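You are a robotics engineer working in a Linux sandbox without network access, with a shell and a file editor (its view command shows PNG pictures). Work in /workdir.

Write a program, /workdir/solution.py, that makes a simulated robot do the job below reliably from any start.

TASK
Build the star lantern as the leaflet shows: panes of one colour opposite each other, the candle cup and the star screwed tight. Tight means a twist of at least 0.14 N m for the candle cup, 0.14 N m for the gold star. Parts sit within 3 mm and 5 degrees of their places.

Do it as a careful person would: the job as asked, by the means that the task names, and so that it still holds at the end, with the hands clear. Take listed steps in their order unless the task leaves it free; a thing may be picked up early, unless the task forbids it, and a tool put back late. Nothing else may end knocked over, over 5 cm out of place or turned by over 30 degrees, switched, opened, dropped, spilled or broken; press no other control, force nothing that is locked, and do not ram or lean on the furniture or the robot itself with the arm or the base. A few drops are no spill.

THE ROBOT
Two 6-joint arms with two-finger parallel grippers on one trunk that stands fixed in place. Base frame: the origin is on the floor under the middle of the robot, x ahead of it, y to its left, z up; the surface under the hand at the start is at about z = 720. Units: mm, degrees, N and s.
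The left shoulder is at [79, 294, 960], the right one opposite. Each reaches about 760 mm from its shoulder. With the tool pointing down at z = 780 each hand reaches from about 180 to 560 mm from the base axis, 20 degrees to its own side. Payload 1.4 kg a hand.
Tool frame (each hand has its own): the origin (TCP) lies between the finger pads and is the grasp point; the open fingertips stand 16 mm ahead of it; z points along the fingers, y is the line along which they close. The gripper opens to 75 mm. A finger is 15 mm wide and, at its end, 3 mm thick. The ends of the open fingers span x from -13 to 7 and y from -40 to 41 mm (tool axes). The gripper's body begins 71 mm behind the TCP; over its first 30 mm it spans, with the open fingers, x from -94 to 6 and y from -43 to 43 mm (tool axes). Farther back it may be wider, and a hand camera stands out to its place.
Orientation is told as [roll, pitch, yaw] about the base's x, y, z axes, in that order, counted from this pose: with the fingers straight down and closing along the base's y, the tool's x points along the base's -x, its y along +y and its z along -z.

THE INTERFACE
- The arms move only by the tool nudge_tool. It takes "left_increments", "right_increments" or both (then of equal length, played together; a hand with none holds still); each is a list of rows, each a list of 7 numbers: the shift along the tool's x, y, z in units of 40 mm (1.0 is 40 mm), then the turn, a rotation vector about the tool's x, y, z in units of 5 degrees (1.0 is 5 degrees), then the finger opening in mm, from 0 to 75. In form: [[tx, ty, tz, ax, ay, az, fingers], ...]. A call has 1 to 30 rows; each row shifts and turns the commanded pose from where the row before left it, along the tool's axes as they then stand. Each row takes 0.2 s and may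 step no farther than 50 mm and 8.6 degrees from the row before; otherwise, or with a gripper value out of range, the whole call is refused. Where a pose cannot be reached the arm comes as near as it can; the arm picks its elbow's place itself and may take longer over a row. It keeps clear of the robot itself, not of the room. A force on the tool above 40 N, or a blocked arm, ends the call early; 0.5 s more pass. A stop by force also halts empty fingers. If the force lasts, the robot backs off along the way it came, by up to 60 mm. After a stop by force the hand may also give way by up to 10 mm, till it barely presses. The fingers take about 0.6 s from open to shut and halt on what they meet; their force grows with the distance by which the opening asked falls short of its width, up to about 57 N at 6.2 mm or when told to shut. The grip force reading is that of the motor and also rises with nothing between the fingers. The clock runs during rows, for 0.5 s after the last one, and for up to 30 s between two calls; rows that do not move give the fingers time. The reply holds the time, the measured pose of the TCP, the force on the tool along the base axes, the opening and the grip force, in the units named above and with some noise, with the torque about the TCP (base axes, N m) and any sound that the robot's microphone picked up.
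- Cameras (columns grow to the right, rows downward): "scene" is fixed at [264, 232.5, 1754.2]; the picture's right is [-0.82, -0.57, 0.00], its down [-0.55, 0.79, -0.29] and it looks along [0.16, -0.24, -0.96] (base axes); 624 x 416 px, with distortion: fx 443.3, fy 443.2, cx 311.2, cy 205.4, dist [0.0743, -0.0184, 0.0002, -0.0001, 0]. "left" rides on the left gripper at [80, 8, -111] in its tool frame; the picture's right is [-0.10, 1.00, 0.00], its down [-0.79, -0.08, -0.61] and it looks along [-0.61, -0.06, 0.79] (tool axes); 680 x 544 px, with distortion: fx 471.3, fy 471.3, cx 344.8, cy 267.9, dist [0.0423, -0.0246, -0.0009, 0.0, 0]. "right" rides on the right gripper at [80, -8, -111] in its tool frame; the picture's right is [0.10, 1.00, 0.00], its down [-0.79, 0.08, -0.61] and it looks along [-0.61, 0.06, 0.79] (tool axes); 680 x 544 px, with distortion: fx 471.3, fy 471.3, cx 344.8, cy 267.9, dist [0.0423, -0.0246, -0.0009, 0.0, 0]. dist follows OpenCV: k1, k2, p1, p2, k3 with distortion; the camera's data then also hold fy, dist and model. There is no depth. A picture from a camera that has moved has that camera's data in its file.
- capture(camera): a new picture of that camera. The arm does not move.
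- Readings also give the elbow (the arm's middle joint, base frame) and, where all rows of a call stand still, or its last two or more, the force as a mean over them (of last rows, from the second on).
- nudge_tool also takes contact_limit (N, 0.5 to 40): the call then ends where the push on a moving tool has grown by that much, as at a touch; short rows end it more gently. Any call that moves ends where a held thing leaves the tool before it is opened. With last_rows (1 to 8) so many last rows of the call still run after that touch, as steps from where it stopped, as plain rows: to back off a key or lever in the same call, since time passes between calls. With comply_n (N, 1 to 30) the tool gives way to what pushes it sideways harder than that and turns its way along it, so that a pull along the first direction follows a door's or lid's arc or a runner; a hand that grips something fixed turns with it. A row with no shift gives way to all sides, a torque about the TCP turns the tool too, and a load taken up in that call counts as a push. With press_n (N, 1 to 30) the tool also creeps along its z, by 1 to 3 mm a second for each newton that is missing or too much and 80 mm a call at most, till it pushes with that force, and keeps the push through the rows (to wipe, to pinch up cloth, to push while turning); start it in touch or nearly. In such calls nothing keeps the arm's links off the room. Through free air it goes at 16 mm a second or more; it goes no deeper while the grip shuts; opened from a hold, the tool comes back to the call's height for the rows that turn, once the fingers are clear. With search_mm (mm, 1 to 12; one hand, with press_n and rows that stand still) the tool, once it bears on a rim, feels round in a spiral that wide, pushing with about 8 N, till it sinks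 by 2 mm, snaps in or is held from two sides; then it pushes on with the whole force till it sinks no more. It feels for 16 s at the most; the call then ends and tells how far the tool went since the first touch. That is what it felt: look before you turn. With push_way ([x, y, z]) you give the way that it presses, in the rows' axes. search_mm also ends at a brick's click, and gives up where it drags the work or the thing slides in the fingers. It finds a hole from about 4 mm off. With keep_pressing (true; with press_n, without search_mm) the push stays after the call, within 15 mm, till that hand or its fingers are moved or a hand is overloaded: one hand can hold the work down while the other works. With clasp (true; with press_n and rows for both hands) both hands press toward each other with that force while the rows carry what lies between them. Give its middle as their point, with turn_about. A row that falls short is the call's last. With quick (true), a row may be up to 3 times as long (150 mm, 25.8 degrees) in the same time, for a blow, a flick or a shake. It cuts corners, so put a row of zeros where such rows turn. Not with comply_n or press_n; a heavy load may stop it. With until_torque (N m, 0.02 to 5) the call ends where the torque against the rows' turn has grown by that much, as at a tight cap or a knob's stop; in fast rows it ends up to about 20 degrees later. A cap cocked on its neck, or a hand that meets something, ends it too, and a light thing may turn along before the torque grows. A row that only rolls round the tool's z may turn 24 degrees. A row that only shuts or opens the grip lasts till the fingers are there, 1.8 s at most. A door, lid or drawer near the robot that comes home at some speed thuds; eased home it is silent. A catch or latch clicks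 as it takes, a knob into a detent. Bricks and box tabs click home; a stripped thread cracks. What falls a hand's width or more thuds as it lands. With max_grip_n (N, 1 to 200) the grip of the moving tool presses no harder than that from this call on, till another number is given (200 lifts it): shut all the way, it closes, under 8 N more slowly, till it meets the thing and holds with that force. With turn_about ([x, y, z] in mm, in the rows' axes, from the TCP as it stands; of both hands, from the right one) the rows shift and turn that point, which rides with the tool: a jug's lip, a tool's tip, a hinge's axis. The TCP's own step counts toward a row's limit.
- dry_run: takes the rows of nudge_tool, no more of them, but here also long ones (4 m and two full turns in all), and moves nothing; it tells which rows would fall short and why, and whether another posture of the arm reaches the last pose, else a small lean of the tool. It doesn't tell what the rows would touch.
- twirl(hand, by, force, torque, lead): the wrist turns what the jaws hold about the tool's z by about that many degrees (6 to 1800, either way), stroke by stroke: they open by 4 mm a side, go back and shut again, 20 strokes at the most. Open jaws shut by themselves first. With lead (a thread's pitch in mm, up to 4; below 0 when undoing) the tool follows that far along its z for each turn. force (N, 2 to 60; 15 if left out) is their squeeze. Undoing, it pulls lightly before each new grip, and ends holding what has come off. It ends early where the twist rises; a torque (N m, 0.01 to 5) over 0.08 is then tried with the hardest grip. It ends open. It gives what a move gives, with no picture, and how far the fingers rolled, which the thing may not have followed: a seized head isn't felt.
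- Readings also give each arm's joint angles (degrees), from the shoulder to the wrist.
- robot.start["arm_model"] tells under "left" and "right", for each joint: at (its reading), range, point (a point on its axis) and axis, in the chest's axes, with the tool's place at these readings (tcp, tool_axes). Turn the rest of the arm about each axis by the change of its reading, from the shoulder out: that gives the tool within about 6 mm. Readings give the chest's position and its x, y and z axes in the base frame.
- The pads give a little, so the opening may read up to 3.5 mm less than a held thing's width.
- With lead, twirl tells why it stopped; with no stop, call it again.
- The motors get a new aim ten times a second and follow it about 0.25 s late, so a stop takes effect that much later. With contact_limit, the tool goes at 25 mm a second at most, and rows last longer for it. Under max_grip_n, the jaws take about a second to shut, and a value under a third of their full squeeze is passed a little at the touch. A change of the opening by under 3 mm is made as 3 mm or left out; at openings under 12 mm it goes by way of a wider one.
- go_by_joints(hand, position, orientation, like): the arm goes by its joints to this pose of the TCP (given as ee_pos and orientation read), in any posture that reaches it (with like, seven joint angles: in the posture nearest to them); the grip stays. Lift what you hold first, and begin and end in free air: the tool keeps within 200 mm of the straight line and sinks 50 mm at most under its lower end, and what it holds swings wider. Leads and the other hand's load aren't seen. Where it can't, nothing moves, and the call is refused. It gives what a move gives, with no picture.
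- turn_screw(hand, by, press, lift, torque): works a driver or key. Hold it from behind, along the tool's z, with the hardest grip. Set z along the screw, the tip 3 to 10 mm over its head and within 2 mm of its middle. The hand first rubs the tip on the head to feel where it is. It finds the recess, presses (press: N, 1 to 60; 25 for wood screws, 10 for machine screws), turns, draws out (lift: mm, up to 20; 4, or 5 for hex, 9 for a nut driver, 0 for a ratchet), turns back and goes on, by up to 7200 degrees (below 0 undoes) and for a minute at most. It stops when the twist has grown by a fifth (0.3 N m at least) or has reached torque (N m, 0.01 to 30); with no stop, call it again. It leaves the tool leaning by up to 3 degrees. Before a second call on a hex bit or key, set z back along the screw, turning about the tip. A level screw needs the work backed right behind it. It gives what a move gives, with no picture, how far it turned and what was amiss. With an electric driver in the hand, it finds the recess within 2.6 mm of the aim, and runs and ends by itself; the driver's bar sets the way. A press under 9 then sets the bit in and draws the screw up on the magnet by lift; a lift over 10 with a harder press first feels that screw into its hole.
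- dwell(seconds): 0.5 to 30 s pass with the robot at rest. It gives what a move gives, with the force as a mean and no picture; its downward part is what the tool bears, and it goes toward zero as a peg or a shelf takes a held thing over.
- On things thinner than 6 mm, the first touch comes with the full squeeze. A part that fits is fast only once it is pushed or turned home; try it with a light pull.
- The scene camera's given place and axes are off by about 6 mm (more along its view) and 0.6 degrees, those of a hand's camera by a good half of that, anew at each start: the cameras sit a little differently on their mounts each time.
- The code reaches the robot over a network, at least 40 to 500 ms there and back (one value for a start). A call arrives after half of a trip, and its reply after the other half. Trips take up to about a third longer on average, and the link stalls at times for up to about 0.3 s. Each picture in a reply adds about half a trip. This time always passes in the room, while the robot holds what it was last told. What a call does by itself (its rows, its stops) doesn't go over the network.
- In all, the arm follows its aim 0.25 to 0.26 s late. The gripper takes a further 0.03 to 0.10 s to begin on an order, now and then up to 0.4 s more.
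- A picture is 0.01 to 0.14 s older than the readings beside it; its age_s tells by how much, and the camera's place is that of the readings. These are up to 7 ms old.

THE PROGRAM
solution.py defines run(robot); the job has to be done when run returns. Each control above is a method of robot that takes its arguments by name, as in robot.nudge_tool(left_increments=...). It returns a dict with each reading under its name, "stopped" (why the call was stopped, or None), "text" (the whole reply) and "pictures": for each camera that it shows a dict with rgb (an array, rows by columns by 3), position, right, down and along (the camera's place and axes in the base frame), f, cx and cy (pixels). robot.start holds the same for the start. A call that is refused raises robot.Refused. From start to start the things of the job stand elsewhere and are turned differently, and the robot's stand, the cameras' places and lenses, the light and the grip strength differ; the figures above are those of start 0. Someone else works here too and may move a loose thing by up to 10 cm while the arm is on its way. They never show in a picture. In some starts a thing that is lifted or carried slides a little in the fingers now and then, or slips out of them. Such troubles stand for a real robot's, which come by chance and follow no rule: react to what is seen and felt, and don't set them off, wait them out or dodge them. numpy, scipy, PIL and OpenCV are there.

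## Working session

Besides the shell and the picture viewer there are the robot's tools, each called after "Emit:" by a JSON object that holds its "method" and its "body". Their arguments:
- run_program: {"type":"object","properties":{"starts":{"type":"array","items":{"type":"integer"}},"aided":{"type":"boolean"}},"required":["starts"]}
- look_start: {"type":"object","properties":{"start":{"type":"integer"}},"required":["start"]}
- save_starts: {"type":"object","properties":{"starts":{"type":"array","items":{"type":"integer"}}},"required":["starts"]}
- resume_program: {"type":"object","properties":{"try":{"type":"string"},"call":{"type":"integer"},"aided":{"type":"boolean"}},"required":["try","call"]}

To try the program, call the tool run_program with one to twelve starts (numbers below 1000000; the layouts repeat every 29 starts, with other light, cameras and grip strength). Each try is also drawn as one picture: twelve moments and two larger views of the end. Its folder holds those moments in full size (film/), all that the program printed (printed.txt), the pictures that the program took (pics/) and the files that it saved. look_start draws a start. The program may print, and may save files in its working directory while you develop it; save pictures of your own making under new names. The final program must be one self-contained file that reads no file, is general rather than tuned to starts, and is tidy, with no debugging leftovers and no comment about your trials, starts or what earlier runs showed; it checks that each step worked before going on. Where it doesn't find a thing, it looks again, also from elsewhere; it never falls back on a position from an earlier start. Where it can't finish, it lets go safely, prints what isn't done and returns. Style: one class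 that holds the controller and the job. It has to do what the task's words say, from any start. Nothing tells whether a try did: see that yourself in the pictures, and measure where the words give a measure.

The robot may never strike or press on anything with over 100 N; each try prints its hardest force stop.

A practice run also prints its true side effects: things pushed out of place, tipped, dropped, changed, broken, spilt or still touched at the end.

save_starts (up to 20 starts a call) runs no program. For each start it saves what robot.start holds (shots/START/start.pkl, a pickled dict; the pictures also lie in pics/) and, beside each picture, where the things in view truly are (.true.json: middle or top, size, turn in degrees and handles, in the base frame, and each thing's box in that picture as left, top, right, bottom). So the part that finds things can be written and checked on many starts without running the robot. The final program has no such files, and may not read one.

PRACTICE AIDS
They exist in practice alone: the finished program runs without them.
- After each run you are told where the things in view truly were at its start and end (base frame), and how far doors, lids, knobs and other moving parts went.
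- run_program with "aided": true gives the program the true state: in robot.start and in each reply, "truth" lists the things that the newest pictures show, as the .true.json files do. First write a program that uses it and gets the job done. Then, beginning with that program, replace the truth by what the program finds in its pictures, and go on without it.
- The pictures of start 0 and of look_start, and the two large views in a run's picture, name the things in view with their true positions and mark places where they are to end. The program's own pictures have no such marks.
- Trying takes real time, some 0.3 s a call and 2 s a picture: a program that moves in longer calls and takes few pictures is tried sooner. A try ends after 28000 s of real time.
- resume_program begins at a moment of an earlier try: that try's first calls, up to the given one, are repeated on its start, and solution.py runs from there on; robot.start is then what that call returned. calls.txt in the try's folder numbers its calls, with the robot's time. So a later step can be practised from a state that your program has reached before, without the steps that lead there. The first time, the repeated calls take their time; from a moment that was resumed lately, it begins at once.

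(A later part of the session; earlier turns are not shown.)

```bash
cd /workdir; cat src/c_vision.py; echo ------; cat src/d_survey.py
```

```text
    # ---------------------------------------------------------------- fitting models to pictures

    @staticmethod
    def view_of(picture, name):
        left, _, right = np.linalg.svd(np.array([picture['right'], picture['down'], picture['along']]).T)
        image = np.asarray(picture['rgb'], np.float32)
        return Record(name=name, image=image, size=np.array(image.shape[1::-1]), maps=None, screens=[],
                      focal=np.array([picture['f'], picture.get('fy', picture['f'])]),
                      centre=np.array([picture['cx'], picture['cy']]),
                      dist=np.array(picture.get('dist', [0.0] * 5), float),
                      pose=pose(picture['position'], left @ right))

    @staticmethod
    def project(view, points):
        local = (points - view.pose[:3, 3]) @ view.pose[:3, :3]
        depth = np.maximum(local[..., 2], 1.0)
        x, y = local[..., 0] / depth, local[..., 1] / depth
        k1, k2, p1, p2 = view.dist[:4]
        r2 = np.minimum(x * x + y * y, 2.0)
        gain = 1 + r2 * (k1 + r2 * k2)
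        return np.stack([x * gain + 2 * p1 * x * y + p2 * (r2 + 2 * x * x),
                         y * gain + 2 * p2 * x * y + p1 * (r2 + 2 * y * y)], -1) * view.focal + view.centre

    @staticmethod
    def at_height(view, pixels, height):
        """Where the rays through some pixels meet a level plane."""
        lens = np.c_[np.r_[np.diag(view.focal), [[0, 0]]], np.r_[view.centre, 1]]
        flat = cv2.undistortPoints(np.array(pixels, float).reshape(-1, 1, 2), lens, view.dist).reshape(-1, 2)
        rays = np.c_[flat, np.ones(len(flat))] @ view.pose[:3, :3].T
        return view.pose[:3, 3] + rays * (height - view.pose[2, 3]) / np.minimum(rays[:, 2:], -1e-3)

    def visible(self, view, points, bodies):
        """Which points lie in the picture with no body in front of them."""
        eye, along = view.pose[:3, 3], view.pose[:3, 2]
        pixels = self.project(view, points)
        shown = ((points - eye) @ along > 20) & (pixels > 4).all(1) & (pixels < view.size - 5).all(1)
        planes, boxes = solids_of([*view.screens, *bodies])
        corners, depths = self.project(view, boxes), (boxes - eye) @ along
        margin = np.where(depths.min(1) < 10, 1e6, 8 * view.focal[0] / depths.min(1).clip(10))[:, None]
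        low, high = corners.min(1) - margin, corners.max(1) + margin
        u, v = pixels[:, :1], pixels[:, 1:]
        point, solid = np.nonzero((u > low[:, 0]) & (u < high[:, 0]) & (v > low[:, 1]) & (v < high[:, 1])
                                  & shown[:, None] & (depths.max(1) > 0))
        room = (planes[..., 3] - 0.4 - planes[..., :3] @ eye)[solid]
        rate = np.einsum('nkd,nd->nk', planes[solid, :, :3], points[point] - eye) + 1e-9
        reach = room / rate
        hidden = np.where(rate < 0, reach, 0).max(1, initial=0) < np.where(rate > 0, reach, 1).min(1, initial=1)
        shown[point[hidden]] = False
        return shown

    @staticmethod
    def edge_marks(view, body, spacing):
        """Points along a body's edges, with the edges' directions, in the body's frame."""
        eye = placed(inverse(body.pose), view.pose[:3, 3])
        edges = [body.shape.edges]
        for radius, foot, top in body.shape.rods:
            sides = np.arctan2(eye[1], eye[0]) + np.array([-1, 1]) * np.arccos(radius / max(np.hypot(*eye[:2]), radius))
            edges.append([[(radius * np.cos(a), radius * np.sin(a), z) for z in (foot, top)] for a in sides])
        edges = np.concatenate(edges)
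        along, sight = edges[:, 1] - edges[:, 0], edges.mean(1) - eye
        across = along - unit(sight) * (along * unit(sight)).sum(1, keepdims=True)
        length = np.linalg.norm(across, axis=1) / np.linalg.norm(sight, axis=1) * view.focal[0]
        counts = np.clip(np.round(length / spacing), 1, 60).astype(int)
        index = np.repeat(np.arange(len(edges)), counts)
        share = (np.arange(len(index)) - np.repeat(np.cumsum(counts) - counts, counts) + 0.7) / (counts[index] + 0.4)
        return edges[index, 0] + share[:, None] * along[index], unit(along)[index]

    def outlines(self, view, bodies, others, spacing=5.0):
        """For each body, those of its edge marks that the view can see."""
        marks = [self.edge_marks(view, body, spacing) for body in bodies]
        points = np.concatenate([placed(body.pose, mark[0]) for body, mark in zip(bodies, marks)])
        shown = np.split(self.visible(view, points, [*bodies, *others]), np.cumsum([len(mark[0]) for mark in marks]))
        return [(mark[0][seen], mark[1][seen]) for mark, seen in zip(marks, shown)]

    def traced(self, view, body, marks):
        """World points, pixels and picture normals of a body's outline at its present pose."""
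        points = placed(body.pose, marks[0])
        pixels = self.project(view, points)
        tangents = unit(self.project(view, placed(body.pose, marks[0] + marks[1])) - pixels)
        return points, pixels, tangents[:, ::-1] * [-1, 1]

    @staticmethod
    def nearest_edges(view, pixels, normals, width):
        """How far along each normal the likeliest picture edge lies, and how distinct it is."""
        steps = np.arange(-int(5 * width) - 5, int(5 * width) + 6) / 2
        tangents = normals[:, ::-1] * [-1, 1]
        profile = 0
        for side in (-1.5, 0, 1.5):
            grid = (pixels + side * tangents)[:, None] + steps[:, None] * normals[:, None]
            profile = profile + cv2.remap(view.image, grid.astype(np.float32), None, cv2.INTER_LINEAR,
                                          borderMode=cv2.BORDER_REPLICATE) / 3
        slope = np.linalg.norm(profile[:, 4:] - profile[:, :-4], axis=2)
        before, here, after = slope[:, :-2], slope[:, 1:-1], slope[:, 2:]
        contrast = here / (np.linalg.norm(profile[:, 3:-3], axis=2) + 60) * ((here > before) & (here >= after))
        best = (np.minimum(contrast, 0.2) * np.exp(-0.5 * (steps[3:-3] / width) ** 2)).argmax(1)
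        pick = np.arange(len(best)), best
        fraction = (before - after)[pick] / np.minimum((before - 2 * here + after)[pick], -1e-6)
        return steps[3:-3][best] + 0.25 * np.clip(fraction, -1, 1), np.clip((contrast[pick] - 0.015) / 0.06, 0, 1)

    def solve(self, matches, free, width, rounds=2):
        """Moves the free cameras and bodies so that matched points land on their picture edges."""
        slots = {id(item): slice(6 * n, 6 * n + 6) for n, item in enumerate(free)}
        for _ in range(rounds):
            normal, pull = np.zeros((6 * len(free),) * 2), np.zeros(6 * len(free))
            for item in free:
                slot, firmness = slots[id(item)], np.linalg.inv(item.spread)
                normal[slot, slot], pull[slot] = firmness, firmness @ difference(item.guess, item.pose)
            for view, body, own, goals, normals, weights in matches:
                points = placed(body.pose, own)
                misses = ((goals - self.project(view, points)) * normals).sum(1)
                local = (points - view.pose[:3, 3]) @ view.pose[:3, :3]
                slope = np.c_[normals, -(normals * local[:, :2]).sum(1) / local[:, 2]] * view.focal[0] / local[:, 2:]
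                slope = slope @ view.pose[:3, :3].T
                jacobian = np.zeros((len(own), len(pull)))
                for item, sign in ((view, -1), (body, 1), (getattr(body, 'carrier', None), 1)):
                    if id(item) in slots:
                        lever = np.radians(np.cross(points - item.pose[:3, 3], slope))
                        jacobian[:, slots[id(item)]] = sign * np.c_[slope, lever]
                weights = weights / (1 + (2 * misses / width) ** 2) / max(width, 1)
                normal += jacobian.T @ (jacobian * weights[:, None])
                pull += jacobian.T @ (misses * weights)
            doubt = np.linalg.inv(normal)
            for item in free:
                slot, before = slots[id(item)], item.pose
                item.pose, item.doubt = moved(item.pose, (doubt @ pull)[slot]), doubt[slot, slot]
                for rider in getattr(item, 'riders', ()):
                    rider.pose, rider.guess = item.pose @ inverse(before) @ np.array([rider.pose, rider.guess])

    def matched(self, view, body, marks, width):
        """Pairs a body's marks with the picture edges within about some width."""
        _, pixels, normals = self.traced(view, body, marks)
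        offsets, weights = self.nearest_edges(view, pixels, normals, width)
        return view, body, marks[0], pixels + offsets[:, None] * normals, normals, weights

    def fit(self, views, bodies, free, others=(), widths=(3, 2, 1.4, 1, 0.8)):
        """Refines poses by their edges. Each view and body is told how many marks it has and what share fits."""
        pairs = [(view, body) for view in views for body in bodies]
        for number, width in enumerate(widths):
            if number in (0, 2):
                marks = [mark for view in views for mark in self.outlines(view, bodies, others)]
            matches = [self.matched(view, body, mark, width) for (view, body), mark in zip(pairs, marks) if len(mark[0])]
            self.solve(matches, free, width)
        for item in [*views, *bodies]:
            item.marks = item.hits = 0
        for view, body, own, goals, normals, weights in matches:
            misses = ((goals - self.project(view, placed(body.pose, own))) * normals).sum(1)
            for item in (view, body):
                item.marks += len(own)
                item.hits += (weights * np.exp(-(misses / 0.9) ** 2)).sum()
        for item in [*views, *bodies]:
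            item.score = item.hits / (item.marks + 5)

    @staticmethod
    def edge_maps(view):
        """For eight directions, how near each pixel is to an edge of that direction."""
        if view.maps is None:
            view.scale = 1 if view.name == 'scene' else 2
            image = cv2.GaussianBlur(view.image, (0, 0), 0.5 * view.scale + 0.1)
            light = np.linalg.norm(image, axis=2) + 60
            across, down = cv2.Sobel(image, -1, 1, 0) / 8, cv2.Sobel(image, -1, 0, 1) / 8
            xx, yy, xy = [(a * b).sum(2) / light ** 2 for a, b in ((across, across), (down, down), (across, down))]
            size = np.sqrt(xx + yy)
            ridge = size > 0.7 * cv2.dilate(size, np.ones((3, 3), np.uint8))
            strength = np.clip((size - 0.006) / 0.025, 0, 1) * ridge
            angle = np.arctan2(2 * xy, xx - yy) * 4 / np.pi
            maps = []
            for direction in range(8):
                layer = strength * np.clip(2.4 - 2 * np.abs((angle - direction + 4) % 8 - 4), 0, 1)
                layer = cv2.dilate(layer, np.ones((2 * view.scale - 1,) * 2, np.uint8))[::view.scale, ::view.scale]
                layer = cv2.GaussianBlur(layer, (0, 0), 0.7)
                maps.append(layer - 0.5 * cv2.blur(layer, (13, 13)))
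            view.maps = np.array(maps, np.float32)
        return view.maps

    def search(self, view, bodies, item, starts, radius, others=(), keep=1, fixed=True):
        """Slides the outline over the picture from each starting pose of a camera or body. Gives the best poses."""
        maps = self.edge_maps(view)
        span = int(np.ceil(radius / view.scale))
        windows = sliding_window_view(np.pad(maps, ((0, 0), (span, span), (span, span))), (2 * span + 1,) * 2, (1, 2))
        penalty = 1 - 0.2 * (np.hypot(*np.mgrid[-span:span + 1, -span:span + 1]) / span) ** 2
        origin, guess, found, marks = item.pose, item.guess, [], None
        for start in starts:
            item.pose = start
            if marks is None or item is not view:
                marks = self.outlines(view, bodies, others, 3.0 * view.scale)
                stride = 1 + sum(len(mark[0]) for mark in marks) // 400
                marks = [(points[::stride], along[::stride]) for points, along in marks]
            traces = [self.traced(view, body, mark) for body, mark in zip(bodies, marks)]
            pixels, normals = (np.concatenate([trace[n] for trace in traces]) for n in (1, 2))
            if len(pixels) < 8:
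                continue
            cells = np.clip(np.round(pixels / view.scale).astype(int), 0, np.array(maps.shape[:0:-1]) - 1)
            directions = np.round(np.arctan2(normals[:, 1], normals[:, 0]) * 8 / np.pi).astype(int) % 8
            total = sum(windows[d, y, x] for d, (x, y) in zip(directions, cells)) * penalty / (len(cells) + 10)
            for _ in range(keep):
                _, best, _, cell = cv2.minMaxLoc(total)
                found.append((best, start, marks, traces, (np.array(cell) - span) * view.scale))
                cv2.circle(total, cell, 2, -1.0, -1)
        poses = []
        for _, start, marks, traces, shift in sorted(found, key=lambda entry: -entry[0])[:keep]:
            item.pose = start
            item.guess = guess if fixed else start
            self.solve([(view, body, mark[0], trace[1] + shift, np.tile(axis, (len(mark[0]), 1)), np.ones(len(mark[0])))
                        for body, mark, trace in zip(bodies, marks, traces) for axis in np.eye(2)], [item], 8 + radius / 4)
            poses.append(item.pose)
        item.pose = origin
        return poses

    def match(self, view, bodies, item, starts, radius, others=(), keep=3):
        """Searches for a camera's or body's pose in one picture, refines the candidates and keeps the best."""
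        best = (0.0, 0, item.pose, item.spread)
        for candidate in self.search(view, bodies, item, starts, radius, others, keep):
            item.pose = candidate
            self.fit([view], bodies, [item], others, (7, 4.5, 3, 2, 1.3, 0.8))
            if item.score > best[0]:
                best = item.score, item.marks, item.pose, item.doubt
        item.score, item.marks, item.pose, item.doubt = best
        return item.score
------

    # ---------------------------------------------------------------- finding the parts

    def survey(self):
        """Finds the board and the parts, and lets each arm find out where it truly is."""
        for arm in self.arms:
            self.find_mount(arm, self.view_of(self.robot.start['pictures'][arm.name], arm.name))
            self.anchor(arm)
        board = self.find_board(self.look_over())
        if board is None:
            for arm in self.arms:
                self.follow(arm, [arm.joints, arm.home])
            board = self.find_board(self.look_over())
        if board is None:
            raise Setback('the board is not to be seen')
        self.board, self.base = self.add('board', board.pose), self.add('base', board.pose)
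        self.posts = [self.add('post', board.pose @ pose(socket)) for socket in POST_RACK]
        self.panes = [self.add('pane', board.pose @ pose(slot)) for slot in PANE_RACK]
        for arm in self.arms:
            self.travel(arm, arm.home)
        view = self.look_over()
        self.frame, self.roof, self.candle, self.cup, self.star = loose = [
            self.add(kind) for kind in ('frame', 'roof', 'candle', 'cup', 'star')]
        for part in loose:
            self.find(view, part)
        self.tell_colours(view)
        for arm in self.arms:
            self.calibrate(arm)

    def calibrate(self, arm):
        """Looks at the board from several sides, until the arm's errors are known."""
        views = []
        for spot in [(0, 0, 0), (-90, 170 * arm.side, 0), (-40, 60 * arm.side, 0), (-60, 0, 0), (0, 0, 0)]:
            if len(views) < 3 and self.watch(arm, placed(self.board.pose, spot), [self.base], (340, 400), views):
                view = self.look(arm, [self.star])
                views += [view] * int(view.sure)
        self.travel(arm, arm.home)

    def tell_colours(self, view):
        """Sorts the panes into the two reddest and the two greenest."""
        redness = self.tint(view, 'red') - self.tint(view, 'green')
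        grid = np.mgrid[-40:41:5, -1.5:1.6:3, 10:125:5].reshape(3, -1).T

        def judged(pane):
            points = placed(pane.pose, grid)
            pixels = self.project(view, points[self.visible(view, points, self.known())]).round().astype(int)
            return redness[pixels[:, 1], pixels[:, 0]].sum() / (len(pixels) + 10)

        for pane, colour in zip(sorted(self.panes, key=judged), ('green', 'green', 'red', 'red')):
            pane.colour = colour

    def locate(self, part):
        """Looks for a part: from above with the arms out of the way, then with the hands' cameras."""
        for arm in self.arms:
            self.travel(arm, arm.home)
        for spot in [None, None, (-120, 0), (-120, -150), (-120, 150), (20, -250), (20, 250), (-230, -100), (-230, 100), (60, 0)]:
            if spot is None:
                view = self.look_over()
            else:
                arm = self.arms[int(spot[1] <= 0)]
                if not self.watch(arm, placed(self.board.pose, (*spot, 0)), [], (300, 360)):
                    continue
                view = self.look(arm)
            if self.find(view, part) and self.inspect(part):
                return
        raise Setback(f'the {part.kind} is not to be found')

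    def inspect(self, part):
        """Finds out from close by just how a part rests. Tells whether it is there."""
        believed, middle = part.pose, placed(part.pose, part.shape.middle * Z)
        for arm in sorted(self.arms, key=lambda arm: np.linalg.norm(arm.foot - middle)):
            part.pose, part.firm, part.spread = believed, False, spread(5, 10)
            if not arm.held and self.watch(arm, middle, [part], (215, 270, 330)):
                view = self.look(arm, [part])
                if view.sure and part.kind != 'star' and self.confirm(view, part):
                    return True
                if view.sure and self.find(view, part, middle) and self.confirm(view, part):
                    return True
        part.pose = None
        return False
```

```bash
cd /workdir; cat src/c_look.py; echo ------; cat src/e_choose.py
```

```text
    # ---------------------------------------------------------------- looking

    def known(self, but=()):
        skipped = [id(body) for body in but]
        return [body for body in self.things if body.pose is not None and id(body) not in skipped]

    def resting_things(self, but=()):
        return self.known([arm.held for arm in self.arms] + list(but))

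    def snap(self, name):
        return self.view_of(self.robot.capture(camera=name)['pictures'][name], name)

    def look_over(self):
        """A picture of the scene camera, whose pose is known once the board has been found."""
        view = self.snap('scene')
        view.screens = [body for arm in self.arms for body in self.arm_bodies(arm, 5)]
        view.pose = view.guess = self.scene_pose if self.board else view.pose
        view.spread, view.sure = spread(0.3, 0.02), True
        return view

    def find_mount(self, arm, view):
        """Finds how the camera sits on its hand from the outline of the open fingers."""
        given = inverse(self.forward(arm, arm.joints)) @ view.pose
        lines = [(FINGER_OUTLINE + (0, arm.width / 2, 0)) * (1, sign, 1) for sign in (-1, 1)]
        fingers = Record(shape=shape([edge for line in lines for edge in zip(line, line[1:])]), pose=np.eye(4))
        own = Record(**{**vars(view), 'pose': given, 'guess': given, 'spread': spread(2.5, 0.2),
                        'screens': [Record(shape=PALM, pose=pose(-99 * Z))]})
        score = self.match(own, [fingers], own, [given @ pose(depth * Z) for depth in range(-6, 7, 2)], 26, keep=4)
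        if score > arm.mount_score:
            arm.mount, arm.mount_score = own.pose if score > 0.6 else given, score
        arm.lens = {name: vars(view)[name] for name in ('size', 'focal', 'centre', 'dist')}

    def screen(self, arm, view):
        """Tells a hand camera's view what its own fingers and the other arm hide."""
        tool = view.pose @ inverse(arm.mount)
        view.screens = [Record(shape=PALM, pose=tool, blur=2), *self.arm_bodies(self.other(arm), 4)] + [
            Record(shape=form, pose=tool @ pose(sign * arm.width / 2 * Y), blur=1.5) for sign, form in FINGERS.items()]

    def tool_doubt(self, arm, point):
        errors = self.error_map(arm, point)
        return errors @ arm.doubt @ errors.T + spread(0.4, 0.08)

    def draws(self, item, count):
        """A body's or camera's guessed pose, and others scattered as widely as the guess is doubtful."""
        changes = self.random.multivariate_normal(np.zeros(6), item.spread, count)
        return [item.guess] + [moved(item.guess, change) for change in changes]

    def look(self, arm, unsure=()):
        """A picture of a hand's camera, placed by the edges of the things at rest in it."""
        view = self.snap(arm.name)
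        if arm.mount_score < 0.8 and arm.width > 60 and not arm.held:
            self.find_mount(arm, view)
        view.pose = view.guess = self.tool(arm) @ arm.mount
        view.spread = self.tool_doubt(arm, view.pose[:3, 3])
        self.screen(arm, view)
        wide = np.sqrt(view.spread.diagonal()[3:].max())
        marks = [body for body in self.resting_things(unsure) if body.firm]
        self.match(view, marks, view, self.draws(view, 4 + int(12 * wide)), 16 + 14 * wide, self.known(marks),
                   keep=2 + int(2 * wide))
        change = difference(view.pose, view.guess)
        surprise = change @ np.linalg.solve(view.spread, change)
        view.sure = view.score > 0.52 and view.marks > 120 and surprise < 60
        view.fair = view.sure or (view.score > 0.55 and view.marks > 20 and surprise < 20)
        if view.sure:
            self.learn(arm, view)
            view.guess, view.spread = view.pose, 9 * view.doubt + spread(0.3, 0.05)
        elif not view.fair:
            view.pose = view.guess
        self.screen(arm, view)
        return view

    def stations(self, arm, point, distances):
        """Free postures from which the arm's camera sees a point above its fingers."""
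        spots = [placed(arm.mount, distance * unit(Z - 0.2 * Y)) for distance in distances]
        tools = np.array([held_at(point, yaw, tilt) @ pose(-spot) for spot in spots
                          for yaw in range(-120, 121, 15) for tilt in (-25, -10, 5, 20, 32, 44, 56)])
        postures = self.reach(arm, tools)
        postures = postures[self.leeway(postures) > 3]
        return postures[self.clearance(arm, postures, self.obstacles(arm), 75) > 17] if len(postures) else postures

    def insight(self, arm, posture, subjects):
        """How doubtful, measured by their slack, some bodies would remain after a picture from a posture."""
        view = Record(pose=self.tool(arm, posture) @ arm.mount, spread=spread(2, 0.5), **arm.lens)
        view.guess = view.pose
        self.screen(arm, view)
        bodies = subjects + self.known(subjects)
        matches = [(view, body, mark[0], *self.traced(view, body, mark)[1:], np.full(len(mark[0]), 0.5))
                   for body, mark in zip(bodies, self.outlines(view, bodies, [], 14)) if len(mark[0])]
        for body in subjects:
            body.guess = body.pose
        self.solve(matches, [view, *subjects], 1, rounds=1)
        return sum(np.log(self.vagueness(body) + 0.3) for body in subjects)

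    def tolerance(self, body):
        """Turns a body's error in base axes into shares of its slack. A leaning pane may lean a little more or less."""
        if body.kind not in HANDLING:
            return np.eye(6)
        slack, across = np.array(HANDLING[body.kind].slack), unit(np.cross(Z, body.pose[:3, 0]))
        if body.kind != 'pane':
            return np.diag(1 / slack) @ self.in_axes(body.pose)
        slack[3] += 8 * abs(body.pose[2, 1])
        return np.diag(1 / slack) @ self.in_axes(pose(axes=np.c_[np.cross(across, Z), across, Z]))

    def vagueness(self, body):
        return np.trace(self.tolerance(body) @ body.doubt @ self.tolerance(body).T)

    def watch(self, arm, point, subjects, distances=(170, 215, 270, 330), avoid=()):
        """Takes an arm to where its camera will learn most about some bodies. Tells whether there was such a place."""
        postures = self.stations(arm, point, distances)
        for used in avoid:
            eyes = (self.tool(arm, postures) @ arm.mount)[:, :3, 3]
            postures = postures[unit(eyes - point) @ unit(used.pose[:3, 3] - point) < 0.93]
        postures = self.random.permutation(postures)[:70]
        costs = [self.insight(arm, posture, subjects) + np.abs(posture - arm.joints).max() / 400 for posture in postures]
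        for index in np.argsort(costs)[:4]:
            path = self.route(arm, postures[index])
            if path is not None:
                self.travel(arm, postures[index], path)
                self.open_wide(arm)
                return True
        return False

    def tint(self, view, colour):
        """How well each pixel has a part's colour, judged against the grey of the board."""
        spots = placed(self.board.pose, np.mgrid[-200:120:20, -400:401:20, 0:1].reshape(3, -1).T)
        pixels = self.project(view, spots[self.visible(view, spots, self.known())]).round().astype(int)
        if len(pixels) > 15:
            self.greys[view.name] = np.median(view.image[pixels[:, 1], pixels[:, 0]], 0)
        grey = self.greys.get(view.name, np.full(3, 170, np.float32))
        red, green, blue = np.moveaxis(np.log(view.image / grey + 0.03), -1, 0)
        warm, yellow, lit = red - green, green - blue, ramp(np.maximum(red, green), -1.8, -1.2)
        return lit * {
            'brass': lambda: ramp(yellow, 0.42, 0.65) * ramp(warm, 0.8, 0.6) * ramp(warm, -0.05, 0.05),
            'wood': lambda: ramp(warm, 0.27, 0.35) * ramp(warm, 0.7, 0.6) * ramp(yellow, 0.15, 0.25) * ramp(yellow, 0.7, 0.55),
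            'red': lambda: ramp(warm - yellow, 0.2, 0.4),
            'green': lambda: ramp(warm, -0.12, -0.25),
            'wax': lambda: ramp(blue, 0.05, 0.2) * ramp(yellow, 0.2, 0.1),
            'post': lambda: ramp(yellow, 0.06, 0.12) * ramp(yellow, 0.3, 0.22) * ramp(warm, 0.22, 0.15) * ramp(red, -0.3, 0),
            'tin': lambda: ramp(warm, 0.02, 0.05) * ramp(warm, 0.3, 0.2) * ramp(yellow, 0.25, 0.15),
        }[colour]()

    def silhouette(self, view, bodies):
        mask = np.zeros(view.image.shape[:2], np.uint8)
        for body in bodies:
            for solid in body.shape.solids:
                corners = placed(body.pose, solid)
                if ((corners - view.pose[:3, 3]) @ view.pose[:3, 2]).max() > 10:
                    cv2.fillConvexPoly(mask, cv2.convexHull(self.project(view, corners).round().astype(np.int32)), 1)
        return mask

    def stands_out(self, view, body, tint, open_ground):
        """How much more of its colour there is within a body's silhouette than around it."""
        inside = self.silhouette(view, [body])
        width = 14 * view.focal[0] / np.linalg.norm(view.pose[:3, 3] - body.pose[:3, 3])
        around = cv2.dilate(inside, np.ones((2 * int(min(width, 30)) + 1,) * 2, np.uint8)) > inside
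        inside, around = (inside > 0) & open_ground, around & open_ground
        return (tint[inside].sum() - 0.7 * tint[around].sum()) / (inside.sum() + 10)

    def ground(self, point):
        """The height of the board or the table under a point."""
        x, y, _ = placed(inverse(self.board.pose), point)
        return self.board.pose[2, 3] - 9 * (not (-215 < x < 125 and abs(y) < 420))

    def ways_to_rest(self, part, point, step):
        """The poses in which a part may stand or lie with its middle over a point."""
        way = HANDLING[part.kind]
        return [pose((*point[:2], self.ground(point) + height)) @ spun(yaw) @ spun(tip, X) @ spun(roll)
                @ pose(-part.shape.middle * Z) for tip, roll, height in way.stances
                for yaw in range(0, 360 if tip % 180 else 360 // len(way.turns), step)]

    def rest_spread(self, part):
        if part.kind == 'star':
            return spread((30, 30, 4), (9, 9, 30))
        return spread((30, 30, 0.7), (0.4, 0.4, 30))

    def settle_on(self, view, part, starts, radius, tint, open_ground):
        """Fits a part at rest from several starting poses. Gives its merit by edges and colour, and its pose."""
        part.spread, others, best = self.rest_spread(part), self.known([part]), (0, None)
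        for tipped in {round(start[2, 2], 2) for start in starts}:
            alike = [start for start in starts if round(start[2, 2], 2) == tipped]
            for candidate in self.search(view, [part], part, alike, radius, others, 2 + len(alike) // 12, fixed=False):
                part.pose = part.guess = candidate
                self.fit([view], [part], [part], others)
                colour = 0.8 if part.kind == 'roof' else self.stands_out(view, part, tint, open_ground)
                merit = part.score * (0.5 + 0.6 * np.clip(colour, -0.3, 0.8))
                best = max(best, (merit, part.pose), key=lambda entry: entry[0])
        return best

    def find(self, view, part, near=None):
        """Looks for a loose part all over a picture: near patches of its colour, by its edges."""
        part.pose = None
        tint = self.tint(view, part.colour)
        alike = [body for body in self.known([self.board]) if body.colour == part.colour or body.kind == 'roof']
        open_ground = cv2.dilate(self.silhouette(view, alike), np.ones((3, 3), np.uint8)) == 0
        cells = np.mgrid[0:view.size[1]:3, 0:view.size[0]:3][::-1].reshape(2, -1).T
        spots = self.at_height(view, cells, self.board.pose[2, 3] + part.shape.middle)
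        x, y, _ = placed(inverse(self.board.pose), spots).T
        usable = (x > -268) & (x < 125) & (np.abs(y) < 430)
        if near is not None:
            usable &= np.linalg.norm(spots - near, axis=1) < 45
        cells, spots = cells[usable], spots[usable]
        shown = self.visible(view, spots, [self.board])
        cells, spots = cells[shown], spots[shown]
        if len(spots) < 50:
            return False
        scales = view.focal[0] / np.linalg.norm(spots - view.pose[:3, 3], axis=1)
        size, best = np.ptp(part.shape.cloud[:, 0]), (0, None)
        blur = min(size * np.median(scales) / 4, 15)
        strength = cv2.GaussianBlur(tint * open_ground, (0, 0), blur)
        strength = (strength - 0.7 * cv2.blur(strength, (int(10 * blur),) * 2))[cells[:, 1], cells[:, 0]]
        for _ in range(5):
            peak = strength.argmax()
            if strength[peak] < 0.03 or best[0] > 0.66:
                break
            starts, radius = self.ways_to_rest(part, spots[peak], 6 if size > 100 else 15), (0.3 * size + 18) * scales[peak]
            best = max(best, self.settle_on(view, part, starts, radius, tint, open_ground), key=lambda entry: entry[0])
            strength = strength * (np.linalg.norm(spots - spots[peak], axis=1) > 0.4 * size + 12)
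        part.merit, part.pose = best if best[0] > 0.36 else (0, None)
        return part.pose is not None

    def find_board(self, view):
        """Finds the board in the scene camera's picture, and corrects that camera by it."""
        board = Record(kind='board', shape=SHAPES['board'], spread=spread((200, 200, 1), (0.01, 0.01, 2)))
        base = shape(np.r_[SHAPES['board'].edges, SHAPES['base'].edges], [pillar(65, 0, 17.7)])
        both = Record(shape=base, pose=pose((600, 0, 729)), guess=pose((600, 0, 729)), spread=board.spread)
        starts = [pose((x, y, 729)) @ spun(yaw) for x in (480, 600, 720) for y in (-180, -60, 60, 180) for yaw in (-3, 0, 3)]
        self.match(view, [both], both, starts, 40)
        view.spread = spread(5, 0.4)
        self.fit([view], [both], [both, view])
        if both.score > 0.4:
            board.pose, self.scene_pose = both.pose, view.pose
            return board
------

    # ---------------------------------------------------------------- choosing grips

    @staticmethod
    def poise(postures):
        """How far postures are from a stretched elbow or a folded wrist. Below a third the joints get unsteady."""
        return np.sin(np.radians(np.minimum(postures[..., 2] + 76.2, 90))) * np.tanh(2.3 * np.cos(np.radians(postures[..., 4])))

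    def ease(self, arm, tools, width, rises, bodies, steady=0.2):
        """How well the arm can take some tool poses, come and go with open fingers, and rise with shut ones."""
        stages = [tools @ pose(-back * Z) for back in (20, STAND_OFF, 0)] + [lifted(tools, rise) for rise in rises]
        postures = self.reach(arm, np.array(stages))
        leeway, poise = self.leeway(postures).min(0), np.nan_to_num(self.poise(postures[2:-1]).min(0))
        room = np.where((leeway > 1) & (poise > steady), 8.0, 0)
        for number, stage in enumerate(postures):
            fine = room > 1
            if fine.any():
                room[fine] = np.minimum(room[fine], self.clearance(arm, stage[fine], bodies, width + SPARE * (number < 3)))
        merit = np.sqrt(room.clip(0) / 8) + 0.5 * np.sqrt(leeway.clip(0, 20) / 20) + 4 * poise.clip(0, 0.45) - 1.3
        return np.where(room > 1, merit, -np.inf)

    def rate_grips(self, arm, part, place, rises, wanted=slice(None), turns=None, steady=0.2):
        """For each grip, how well it suits the part in a place, and which of the part's alike turns it needs."""
        way = HANDLING[part.kind]
        turns = way.turns if turns is None else turns
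        scores = np.full((len(turns), len(way.grips)), -np.inf)
        scores[:, wanted] = self.ease(arm, (place @ turns)[:, None] @ way.grips[wanted], way.width, rises,
                                      self.obstacles(arm, [part], partner=False), steady)
        return scores.max(0), turns[scores.argmax(0)]

    @staticmethod
    def approaches(part):
        """The ways onto a seat, best first: where the part meets the lantern and where it is let go, in the seat's frame.

        A pane that cannot be held all the way slides the rest. One that cannot be held upright is set in leaning.
        """
        mouth = pose(HANDLING[part.kind].entry * Z)
        ways = [(mouth, np.eye(4))]
        if part.kind == 'pane':
            ways += [(mouth, pose(height * Z)) for height in (8, 16, 24, 36, 50, 70, 100)]
            ways += [(mouth @ spun(lean, X),) * 2 for lean in (8, -8, 12, 16, -16, 20, 24, 28, 32, 36)]
        return ways

    def ways_to_fit(self, part, seat, takes):
        """For each arm, how well each grip suits the seat, by the best approach that one of the takes allows."""
        way, first, turns = HANDLING[part.kind], None, np.array(all_round(12)) if part.kind == 'star' else None
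        for steady, (mouth, berth) in itertools.product((0.33, 0.2) if part.kind == 'pane' else [0.2], self.approaches(part)):
            depth = mouth[2, 3] - berth[2, 3]
            rises = [depth / 2, depth + way.gap, depth + way.hover]
            fits = [self.rate_grips(arm, part, seat @ berth, rises, turns=turns, steady=steady) for arm in self.arms]
            if any(np.isfinite(take.scores + fits[take.side][0]).any() for take in takes):
                return mouth, berth, fits
            first = first or (any(np.isfinite(scores).any() for scores, _ in fits) and (mouth, berth, fits))
        if not first:
            raise Setback(f'the seat of the {part.kind} is out of reach')
        return first

    def ways_to_take(self, parts):
        """For each part and arm, how well each grip suits. A part that is in a hand has only the grip nearest to its own."""
        way, takes = HANDLING[parts[0].kind], []
        for side, arm in enumerate(self.arms):
            if arm.held:
                apart = inverse(way.turns[:, None] @ way.grips) - arm.grasp
                apart = np.linalg.norm(apart[..., :3, :3], axis=(2, 3)) + np.linalg.norm(apart[..., :3, 3], axis=2) / 100
                return [Record(side=side, part=arm.held, turns=way.turns[apart.argmin(0)],
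                               scores=np.where(apart.min(0) == apart.min(), 2.0, -np.inf))]
        for side, part in itertools.product((0, 1), parts):
            scores, turns = self.rate_grips(self.arms[side], part, part.pose, [way.lift])
            outer = np.linalg.norm((part.pose - self.base.pose)[:2, 3]) / 250 - 1 if part.kind == 'post' else 0
            takes.append(Record(side=side, part=part, scores=scores + outer, turns=turns))
        return takes

    def pair_up(self, takes, puts):
        """The best grip that serves both for taking a part and for putting it somewhere."""
        totals = [take.scores + puts[take.side][0] + HANDLING[take.part.kind].merits for take in takes]
        totals = totals + self.unrest * self.random.normal(size=np.shape(totals))
        number, index = np.unravel_index(np.argmax(totals), np.shape(totals))
        take = takes[number]
        return Record(score=totals[number][index], arm=self.arms[take.side], part=take.part, taken=take.turns[index],
                      grip=HANDLING[take.part.kind].grips[index], turn=puts[take.side][1][index])

    def free_places(self, part):
        """Poses on the board, in random order, in which a part may be set down well clear of the others."""
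        spots = placed(self.board.pose, np.mgrid[-190:100:25, -375:376:25, 0:1].reshape(3, -1).T)
        plate = self.board.pose[2, 3]
        bodies = [Record(shape=shape(solids=[solid for solid in body.shape.solids if solid[:, 2].max() > 0]), pose=body.pose)
                  for body in self.resting_things([part])]
        spots = spots[self.room(spots[:, None] + 5 * Z, np.zeros(1), bodies) > 25]
        for spot in self.random.permutation(np.tile(spots, (4, 1))):
            places = self.ways_to_rest(part, spot, 15)
            place = places[self.random.integers(len(places))]
            points = placed(place, part.shape.cloud)
            x, y, _ = placed(inverse(self.board.pose), points).T
            if x.min() > -208 and x.max() < 118 and np.abs(y).max() < 412 and self.room(
                    np.c_[points[:, :2], np.full(len(points), plate + 4)][None], np.zeros(len(points)), bodies)[0] > 14:
                yield place

    def plan(self, parts, seat):
        """Chooses a part, an arm and a grip: for the seat or, failing that, for a place where it can be gripped anew."""
        way = HANDLING[parts[0].kind]
        takes = self.ways_to_take(parts)
        mouth, berth, fits = self.ways_to_fit(parts[0], seat, takes)
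        best = self.pair_up(takes, fits)
        best.mouth, best.berth, best.place = mouth @ best.turn, berth @ best.turn, None
        if best.score > -np.inf:
            return best
        wanted = [np.isfinite([fits[side][0]] + [take.scores for take in takes if take.side == side]).any(0) for side in (0, 1)]
        for count, place in enumerate(itertools.islice(self.free_places(parts[0]), 250)):
            puts = [self.rate_grips(arm, parts[0], place, [way.lift], mask) for arm, mask in zip(self.arms, wanted)]
            option = self.pair_up(takes, puts)
            onward = max((puts[side][0] + fits[side][0] + way.merits).max() for side in (0, 1))
            option.score, option.place = min(option.score, onward if onward > -np.inf else option.score - 9), place @ option.turn
            best = max(best, option, key=lambda entry: entry.score)
            if best.score > 3.1 - count / 60:
                break
        if best.score == -np.inf:
            raise Setback(f'no grip reaches the {parts[0].kind}')
        return best
```

```bash
cd /workdir; cat src/e_grip.py; echo ------; cat src/f_fit.py
```

```text
    # ---------------------------------------------------------------- taking hold

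    def measure(self, views, part, loose=()):
        """Finds a part near its guessed pose in each view by itself, then fits it to all of them at once."""
        free, matches, best = [part, *loose], [], (0, part.pose)
        marks = free + [body for body in self.resting_things(free) if body.firm]
        shift, turn = np.sqrt([part.spread.diagonal()[:3].max(), part.spread.diagonal()[3:5].max()])
        for view in views:
            part.pose = part.guess
            distance = np.linalg.norm(view.pose[:3, 3] - placed(part.pose, part.shape.middle * Z))
            radius = 4 + 2.5 * min(shift + turn, 14) * view.focal[0] / distance
            found = self.match(view, [part], part, self.draws(part, 10), radius, self.known([part])) > 0.5
            best = max(best, (part.score * min(part.marks, 100), part.pose), key=lambda entry: entry[0])
            matches += [self.matched(view, body, own, 1) for body, own in zip(marks, self.outlines(view, marks, self.known(marks)))
                        if len(own[0]) and (found if body is part else view.fair)]
        part.pose = best[1]
        for width in (12, 4):
            self.solve(matches, [*views, *free], width)
        self.fit(views, marks, [*views, *free], self.known(marks), (2, 1.4, 1, 0.8))

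    def confirm(self, view, part):
        """Fits a part at rest anew. Tells whether it is there."""
        before = part.guess = part.pose
        part.spread = spread((1.5, 1.5, 0.5), (1.5, 1.5, 2)) if part.kind in ('post', 'pane') and part.pose[2, 2] > 0.9 else (
            spread(3, 4) if part.kind == 'star' else spread((3, 3, 0.4), (0.3, 0.3, 3)))
        self.measure([view], part)
        part.firm = part.score > 0.5 and part.marks > 25
        part.pose = part.pose if part.firm else before
        return part.firm

    def aim(self, arm, tool, point, slack, tries=10):
        """Brings the tool to a nearby pose, with a point that rides on it within some slack."""
        goal = self.reach(arm, tool)
        if np.isnan(goal).any():
            raise Setback('out of reach')
        self.anchor(arm)
        if (np.abs(goal - arm.joints) > 1.2).any():
            self.slide(arm, tool)
        return self.trim(arm, goal, point, slack, tries)

    def open_wide(self, arm):
        """Opens an empty hand fully if there is room, which clears its camera's view."""
        if not arm.held and arm.opening < 75 and self.clearance(arm, arm.joints[None], self.obstacles(arm), 75)[0] > 4:
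            self.fingers(arm, 75)

    def come_up(self, arm, tool, width):
        """Takes the open hand to where it stands off from a grip."""
        goal = self.reach(arm, tool @ pose(-STAND_OFF * Z))
        if np.isfinite(goal).all() and self.clearance(arm, goal[None], self.obstacles(arm, partner=False), arm.opening)[0] < 10:
            self.fingers(arm, width + SPARE)
        self.travel(arm, goal)
        self.open_wide(arm)

    def take(self, arm, part, grip):
        """Grips a part, after a look at it from close by, and lifts it."""
        way, expected = HANDLING[part.kind], part.pose
        self.come_up(arm, part.pose @ grip, way.width)
        view = self.look(arm, [part])
        shown = len(self.outlines(view, [part], self.known([part]))[0][0]) > 40
        if shown and not self.confirm(view, part):
            raise Setback(f'the {part.kind} is not where it was')
        if np.abs(difference(part.pose @ grip, expected @ grip)).max() > 9:
            raise Setback(f'the {part.kind} has shifted')
        tool = self.tool(arm) @ arm.mount @ inverse(view.pose) @ part.pose @ grip
        self.fingers(arm, way.width + SPARE)
        self.slide(arm, lifted(tool, 1.5))
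        self.aim(arm, tool, tool[:3, 3], np.diag([0.5, 0.8, 0.6, 0.6, 0.5, 0.6]) @ self.in_axes(tool))
        off = difference(np.eye(4), inverse(self.tool(arm)) @ tool)
        if np.abs(off).max() < 5:
            self.fingers(arm, 0, 60)
        arm.held, arm.grasp = part, inverse(grip @ moved(np.eye(4), off * (1, 0, 1, 0, 1, 0)))
        if not -4.5 < arm.width - way.width < 3:
            self.let_go(arm)
            part.firm = False
            raise Setback(f'the grip on the {part.kind} has missed')
        arm.grasp_doubt, arm.stop = spread((1.5, 0.5, 1.5), (0.7, 2, 0.7)), None
        self.slide(arm, lifted(self.tool(arm), way.lift))
        self.see_grasp(arm)

    def check_hold(self, arm):
        """Raises a setback if the hand has lost its part."""
        part, stop, arm.stop = arm.held, arm.stop, None
        if part and (arm.width < HANDLING[part.kind].width - 6 or 'held thing left' in str(stop)):
            arm.held = part.pose = None
            self.fingers(arm, HANDLING[part.kind].width + SPARE)
            raise Setback(f'the {part.kind} has slipped out of the hand')

    def set_down(self, arm, place):
        """Sets the held part down on the board."""
        part, tool = arm.held, place @ inverse(arm.grasp)
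        self.travel(arm, self.reach(arm, lifted(tool, HANDLING[part.kind].lift)))
        self.look(arm)
        self.see_grasp(arm)
        tool = place @ inverse(arm.grasp)
        self.slide(arm, lifted(tool, 6))
        self.aim(arm, lifted(tool, 5), tool[:3, 3], np.diag([0.2, 0.2, 0.4, 0.7, 0.7, 0.3]))
        self.slide(arm, lifted(tool, -3), 0.25)
        self.let_go(arm)
        part.pose = place
        self.confirm(self.look(arm, [part]), part)

    @staticmethod
    def in_axes(frame):
        return np.kron(np.eye(2), frame[:3, :3].T)

    def see_grasp(self, arm):
        """Finds how the held part sits between the fingers, in the hand's own picture."""
        view, part = self.snap(arm.name), arm.held
        view.pose = self.tool(arm) @ arm.mount
        self.screen(arm, view)
        part.guess, part.spread = part.pose, self.held_spread(arm, 0)
        self.match(view, [part], part, self.draws(part, 12), 20, keep=4)
        if part.score > 0.45 and part.marks > 20:
            arm.grasp = inverse(self.tool(arm)) @ part.pose
        self.carry_along(arm)
        return view

    def held_spread(self, arm, share=1.0):
        """How doubtful the held part's pose is: by its seat in the fingers, and by the arm's errors."""
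        tool, foot = self.tool(arm), arm.held.pose[:3, 3]
        lever = np.eye(6)
        lever[:3, 3:] = np.radians(np.cross(np.eye(3), foot - tool[:3, 3])).T
        lever = lever @ self.in_axes(tool).T
        return lever @ arm.grasp_doubt @ lever.T + share * self.tool_doubt(arm, foot)

    def let_go(self, arm):
        """Opens the fingers and draws them away from the part."""
        part, arm.held, arm.bias = arm.held, None, np.zeros(6)
        self.relax(arm)
        self.fingers(arm, HANDLING[part.kind].width + SPARE)
        self.play(arm, [arm.aimed] * 2)
        self.slide(arm, self.tool(arm) @ pose(-STAND_OFF * Z))
        self.open_wide(arm)
------

    # ---------------------------------------------------------------- fitting a part

    def seat_now(self, seat, supports):
        """A seat of the base's frame, shifted and turned by as much as the parts that bear it stand off their own."""
        seat = self.base.pose @ seat
        if not supports:
            return seat
        due = [square(5, seat[2, 3], *(self.base.pose @ body.seat)[:2, 3]) for body in supports]
        real = np.concatenate([placed(body.pose @ inverse(self.base.pose @ body.seat), top) for body, top in zip(supports, due)])
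        due = np.concatenate(due)
        old, new = (points - points.mean(0) for points in (due, real))
        turn = np.degrees(np.arctan2(np.cross(old, new)[:, 2].sum(), (old * new).sum()))
        return pose(real.mean(0)) @ spun(turn) @ pose(-due.mean(0)) @ seat

    def loosen(self, supports):
        """Allows for the play of the base in its brackets, and of some parts on their seats."""
        self.base.guess, self.base.spread = self.base.pose, spread((0.6, 0.6, 0.03), (0.03, 0.03, 0.5))
        for body in supports:
            body.guess = self.base.pose @ body.seat
            body.spread = spread(0.3, (0.5, 0.5, 1)) if body.kind == 'post' else spread((0.8, 0.8, 0.3), (0.2, 0.2, 0.8))
        return [self.base, *supports]

    def observe(self, arm, supports, before=None):
        """Measures the held part, and what it is to be fitted to, with both hands' cameras.

        With before, an earlier measurement (pose on the tool as read, doubt) is taken in. Gives the other hand's view.
        """
        part, views = arm.held, [self.look(self.other(arm)), self.look(arm)]
        part.guess, part.spread = part.pose, self.held_spread(arm)
        if before:
            part.guess, part.spread = self.forward(arm, arm.joints) @ before[0], 3 * before[1] + spread(0.25, 0.1)
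        expected = part.pose
        self.measure(views, part, self.loosen(supports))
        if part.score < 0.5:
            part.guess, part.spread = expected, 16 * self.held_spread(arm)
            self.measure(views, part, self.loosen(supports))
        if part.score < 0.45 or part.marks < 25:
            part.pose = expected
            raise Setback(f'the {part.kind} is not seen in the hand')
        arm.grasp = inverse(self.tool(arm)) @ part.pose
        return views[0]

    def line_up(self, arm, mouth, enough):
        """Holds the part above where it meets the lantern, so that the shoulder alone will swing it in.

        A pane has to pass between the posts' tenons on the way. Tells whether the part was there already.
        """
        part = arm.held
        goal = self.reach(arm, mouth @ inverse(arm.grasp))
        if np.isnan(goal).any():
            raise Setback(f'the seat of the {part.kind} is out of reach with this grip')
        swing = self.jacobian(arm, goal, mouth[:3, 3])[:, 1]
        above = self.tool(arm, goal + HANDLING[part.kind].gap / swing[2] * np.eye(6)[1])
        if part.kind == 'pane':
            above = moved(above, -10 * (swing[:3] @ mouth[:3, 0]) / swing[2] * mouth[:3, 0])
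        along_swing = np.eye(6)
        along_swing[:2, 2] = -swing[:2] / swing[2]
        weights = self.tolerance(part) @ along_swing
        if np.linalg.norm(weights @ difference(above @ arm.grasp, part.pose)) < enough:
            return True
        self.aim(arm, above, (above @ arm.grasp)[:3, 3], weights, 8)
        return False

    def bring(self, arm, mouth, supports):
        """Carries the held part over where it meets the lantern and lines it up, as seen from two sides.

        Gives its last measurement, or None if it could not be lined up.
        """
        part, before, views = arm.held, None, []
        self.travel(arm, self.reach(arm, lifted(self.seat_now(mouth, supports), HANDLING[part.kind].hover) @ inverse(arm.grasp)))
        view = self.look(arm)
        part.guess, part.spread = part.pose, self.held_spread(arm)
        self.measure([view], part, self.loosen(supports))
        part.pose, part.spread = part.guess, 3 * part.doubt
        for last in (False, True):
            self.watch(self.other(arm), part.pose[:3, 3] + 10 * Z, [part], avoid=views)
            for attempt in range(7):
                view = self.observe(arm, supports, before)
                last = last or self.vagueness(part) < 0.5
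                ready = self.line_up(arm, self.seat_now(mouth, supports), (1.4 if last else 3) + 0.3 * attempt)
                if ready:
                    break
            before, views, part.spread = (inverse(self.forward(arm, arm.joints)) @ part.pose, part.doubt), [view], 3 * part.doubt
            if last:
                return before if ready else None

    def wiggles(self, arm, size):
        """Turns of single joints, to and fro, that shift the held part's foot sideways by about some millimetres."""
        part, band, turns = arm.held, self.band(arm, arm.joints), []
        effects = self.jacobian(arm, arm.joints, part.pose[:3, 3]) * np.array([1, 1, 1, 0.3, 0.3, 1.5])[:, None]
        across = unit(np.cross(Z, part.pose[:3, 0]))
        for direction in [across] if part.kind == 'pane' else [across, part.pose[:3, 0]]:
            gains = np.abs(direction @ effects[:3])
            joint = (gains / (np.linalg.norm(effects, axis=0) + 0.3) * (1, 0, 0, 1, 1, 1)).argmax()
            turn = (band[joint] + min(size / gains[joint], 2.5)) * np.eye(6)[joint]
            turns += [share * turn for share in (0.6, 0.8, 1, 1, -0.5, -0.7, -0.85, -1, -1, 0.6, 0)]
        return turns

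    def swing_in(self, arm, level, sink):
        """Lowers the held part with the shoulder alone, wiggling it if it is held up. Tells whether it has sunk that far."""
        part, shoulder = arm.held, np.eye(6)[1]
        rate = -self.jacobian(arm, arm.joints, part.pose[:3, 3])[2, 1]
        start, band = self.resting(arm, arm.joints), self.band(arm, arm.joints)[1]
        turn, depth = 0.8 * band, part.pose[2, 3] - level
        for beyond, size in ((6, 0), (10, 2.5), (14, 4.5)):
            turns = np.linspace(turn, band + (depth + beyond) / rate, 3 if size else 4 + int(depth / 3))
            aims = [start + turn * shoulder for turn in turns]
            self.play(arm, aims + ([aims[-1] + wiggle for wiggle in self.wiggles(arm, size)] if size else []))
            self.check_hold(arm)
            turn = turns[-1]
            if part.pose[2, 3] < level - sink:
                return True
        return False

    def press(self, arm, force, point, steps=4):
        """Leans the joints' aims so that a point on the tool bears on what it touches with a force."""
        lean, band = self.lean(arm, arm.joints, force, point), self.band(arm, arm.joints)
        goal = self.resting(arm, arm.joints) + lean + np.clip(lean, -band, band)
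        return self.play(arm, np.linspace(arm.aimed, goal, steps + 1)[1:])

    def enter(self, arm, mouth, supports):
        """Gets the held part's foot into its hole or grooves, or over its pegs.

        A part that goes in deep tells by the readings; with a leaning pane or a thread it takes a look.
        """
        part, leans = arm.held, mouth[2, 2] < 0.999
        shallow = leans or part.kind in THREADED
        for _ in range(6):
            before = self.bring(arm, mouth, supports)
            if before:
                if self.swing_in(arm, self.seat_now(mouth, supports)[2, 3], 4.5 if shallow else 6) and not shallow:
                    return
                try:
                    self.observe(arm, supports, (before[0], before[1] + spread(0.8, 0.4)))
                    off = (part.pose - self.seat_now(mouth, supports))[:3, 3]
                    if off[2] < -(0.9 if leans else 2.2) and np.abs(off[:2]).max() < 3:
                        return
                except Setback:
                    pass
                self.relax(arm)
            self.slide(arm, lifted(self.tool(arm), HANDLING[part.kind].hover + self.seat_now(mouth, supports)[2, 3] - part.pose[2, 3]))
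        raise Setback(f'the {part.kind} does not go in')

    def tip_up(self, arm):
        """Opens the fingers round a pane that leans in the mouths of its grooves, and eases it upright with one of them."""
        pane, tool, arm.held, arm.bias = arm.held, lifted(self.tool(arm), -3), None, np.zeros(6)
        self.relax(arm)
        foot, outward = pane.pose[:3, 3], -unit(pane.pose[:3, 2] * (1, 1, 0))
        lean, side = np.arccos(pane.pose[2, 2]), -np.sign(tool[:3, 1] @ outward)
        wrist = (tool @ inverse(FLANGE))[:3, 3]
        tools = np.array([pose(wrist) @ spun(yaw) @ pose(-wrist) @ tool for yaw in np.arange(-40, 40, 0.25)])
        for opening, share in ((14, 0.9), (22, 0.7), (32, 0.45), (44, 0.2), (44, 0)):
            tips = (tools @ np.array([(x, side * opening / 2, 14, 1) for x in (8.5, -3)]).T)[:, :3].transpose(0, 2, 1) - foot
            misses = np.abs((tips @ outward + tips[..., 2] * np.tan(share * lean)).max(1) + 1.5)
            arm.opening = opening
            self.slide(arm, tools[misses.argmin()], 0.3)
        self.play(arm, [arm.aimed] * 3)
        self.slide(arm, lifted(self.tool(arm), 20))

    def fit_in(self, arm, seat, plan, supports):
        """Puts the held part on its seat and lets go."""
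        part = arm.held
        tools = self.base.pose @ seat @ np.array([plan.mouth, plan.berth]) @ inverse(arm.grasp)
        soon = self.reach(arm, np.r_[tools, tools @ pose(-STAND_OFF * Z)])
        arm.soon = soon[self.leeway(soon) > 0]
        self.enter(arm, seat @ plan.mouth, supports)
        if plan.berth[2, 2] < 0.999:
            self.tip_up(arm)
        else:
            self.slide(arm, self.seat_now(seat @ plan.berth, supports) @ inverse(arm.grasp))
            if plan.berth[2, 3] == 0:
                self.press(arm, -4 * Z, part.pose[:3, 3])
            self.let_go(arm)
        arm.soon = []
        self.check_seat(part, seat @ plan.turn, supports)
        self.travel(self.other(arm), self.other(arm).home)

    def sits(self, part, seat, supports, arms):
        """Whether a part is seen in its place, within the play of its seat."""
        part.pose = part.guess = lifted(self.seat_now(seat, supports), 4 * (part.kind in THREADED and part.seat is None))
        part.spread = spread((1, 1, 2), (0.7, 0.7, 15 if part.kind == 'star' else 3))
        self.measure([self.look(arm, [part]) for arm in arms], part, self.loosen(supports))
        off = np.abs(difference(part.pose, part.guess))
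        return part.score > 0.45 and part.marks > 20 and off[:3].max() < 2.5 and off[3:5 + (part.kind == 'post')].max() < 4

    def check_seat(self, part, seat, supports):
        """Looks whether a part that has been let go sits in its place. If so, it belongs to the lantern from now on."""
        for arm in [None, *self.arms]:
            if arm:
                part.pose, part.spread = part.guess, spread(2, 2)
                self.watch(arm, placed(part.pose, 1.5 * part.shape.middle * Z), [part], (215, 270, 330))
            if self.sits(part, seat, supports, [arm] if arm else self.arms):
                part.seat, part.carrier, part.firm = seat, self.base, True
                self.base.riders.append(part)
                return
        part.firm = False
        raise Setback(f'the {part.kind} is not on its seat')
```

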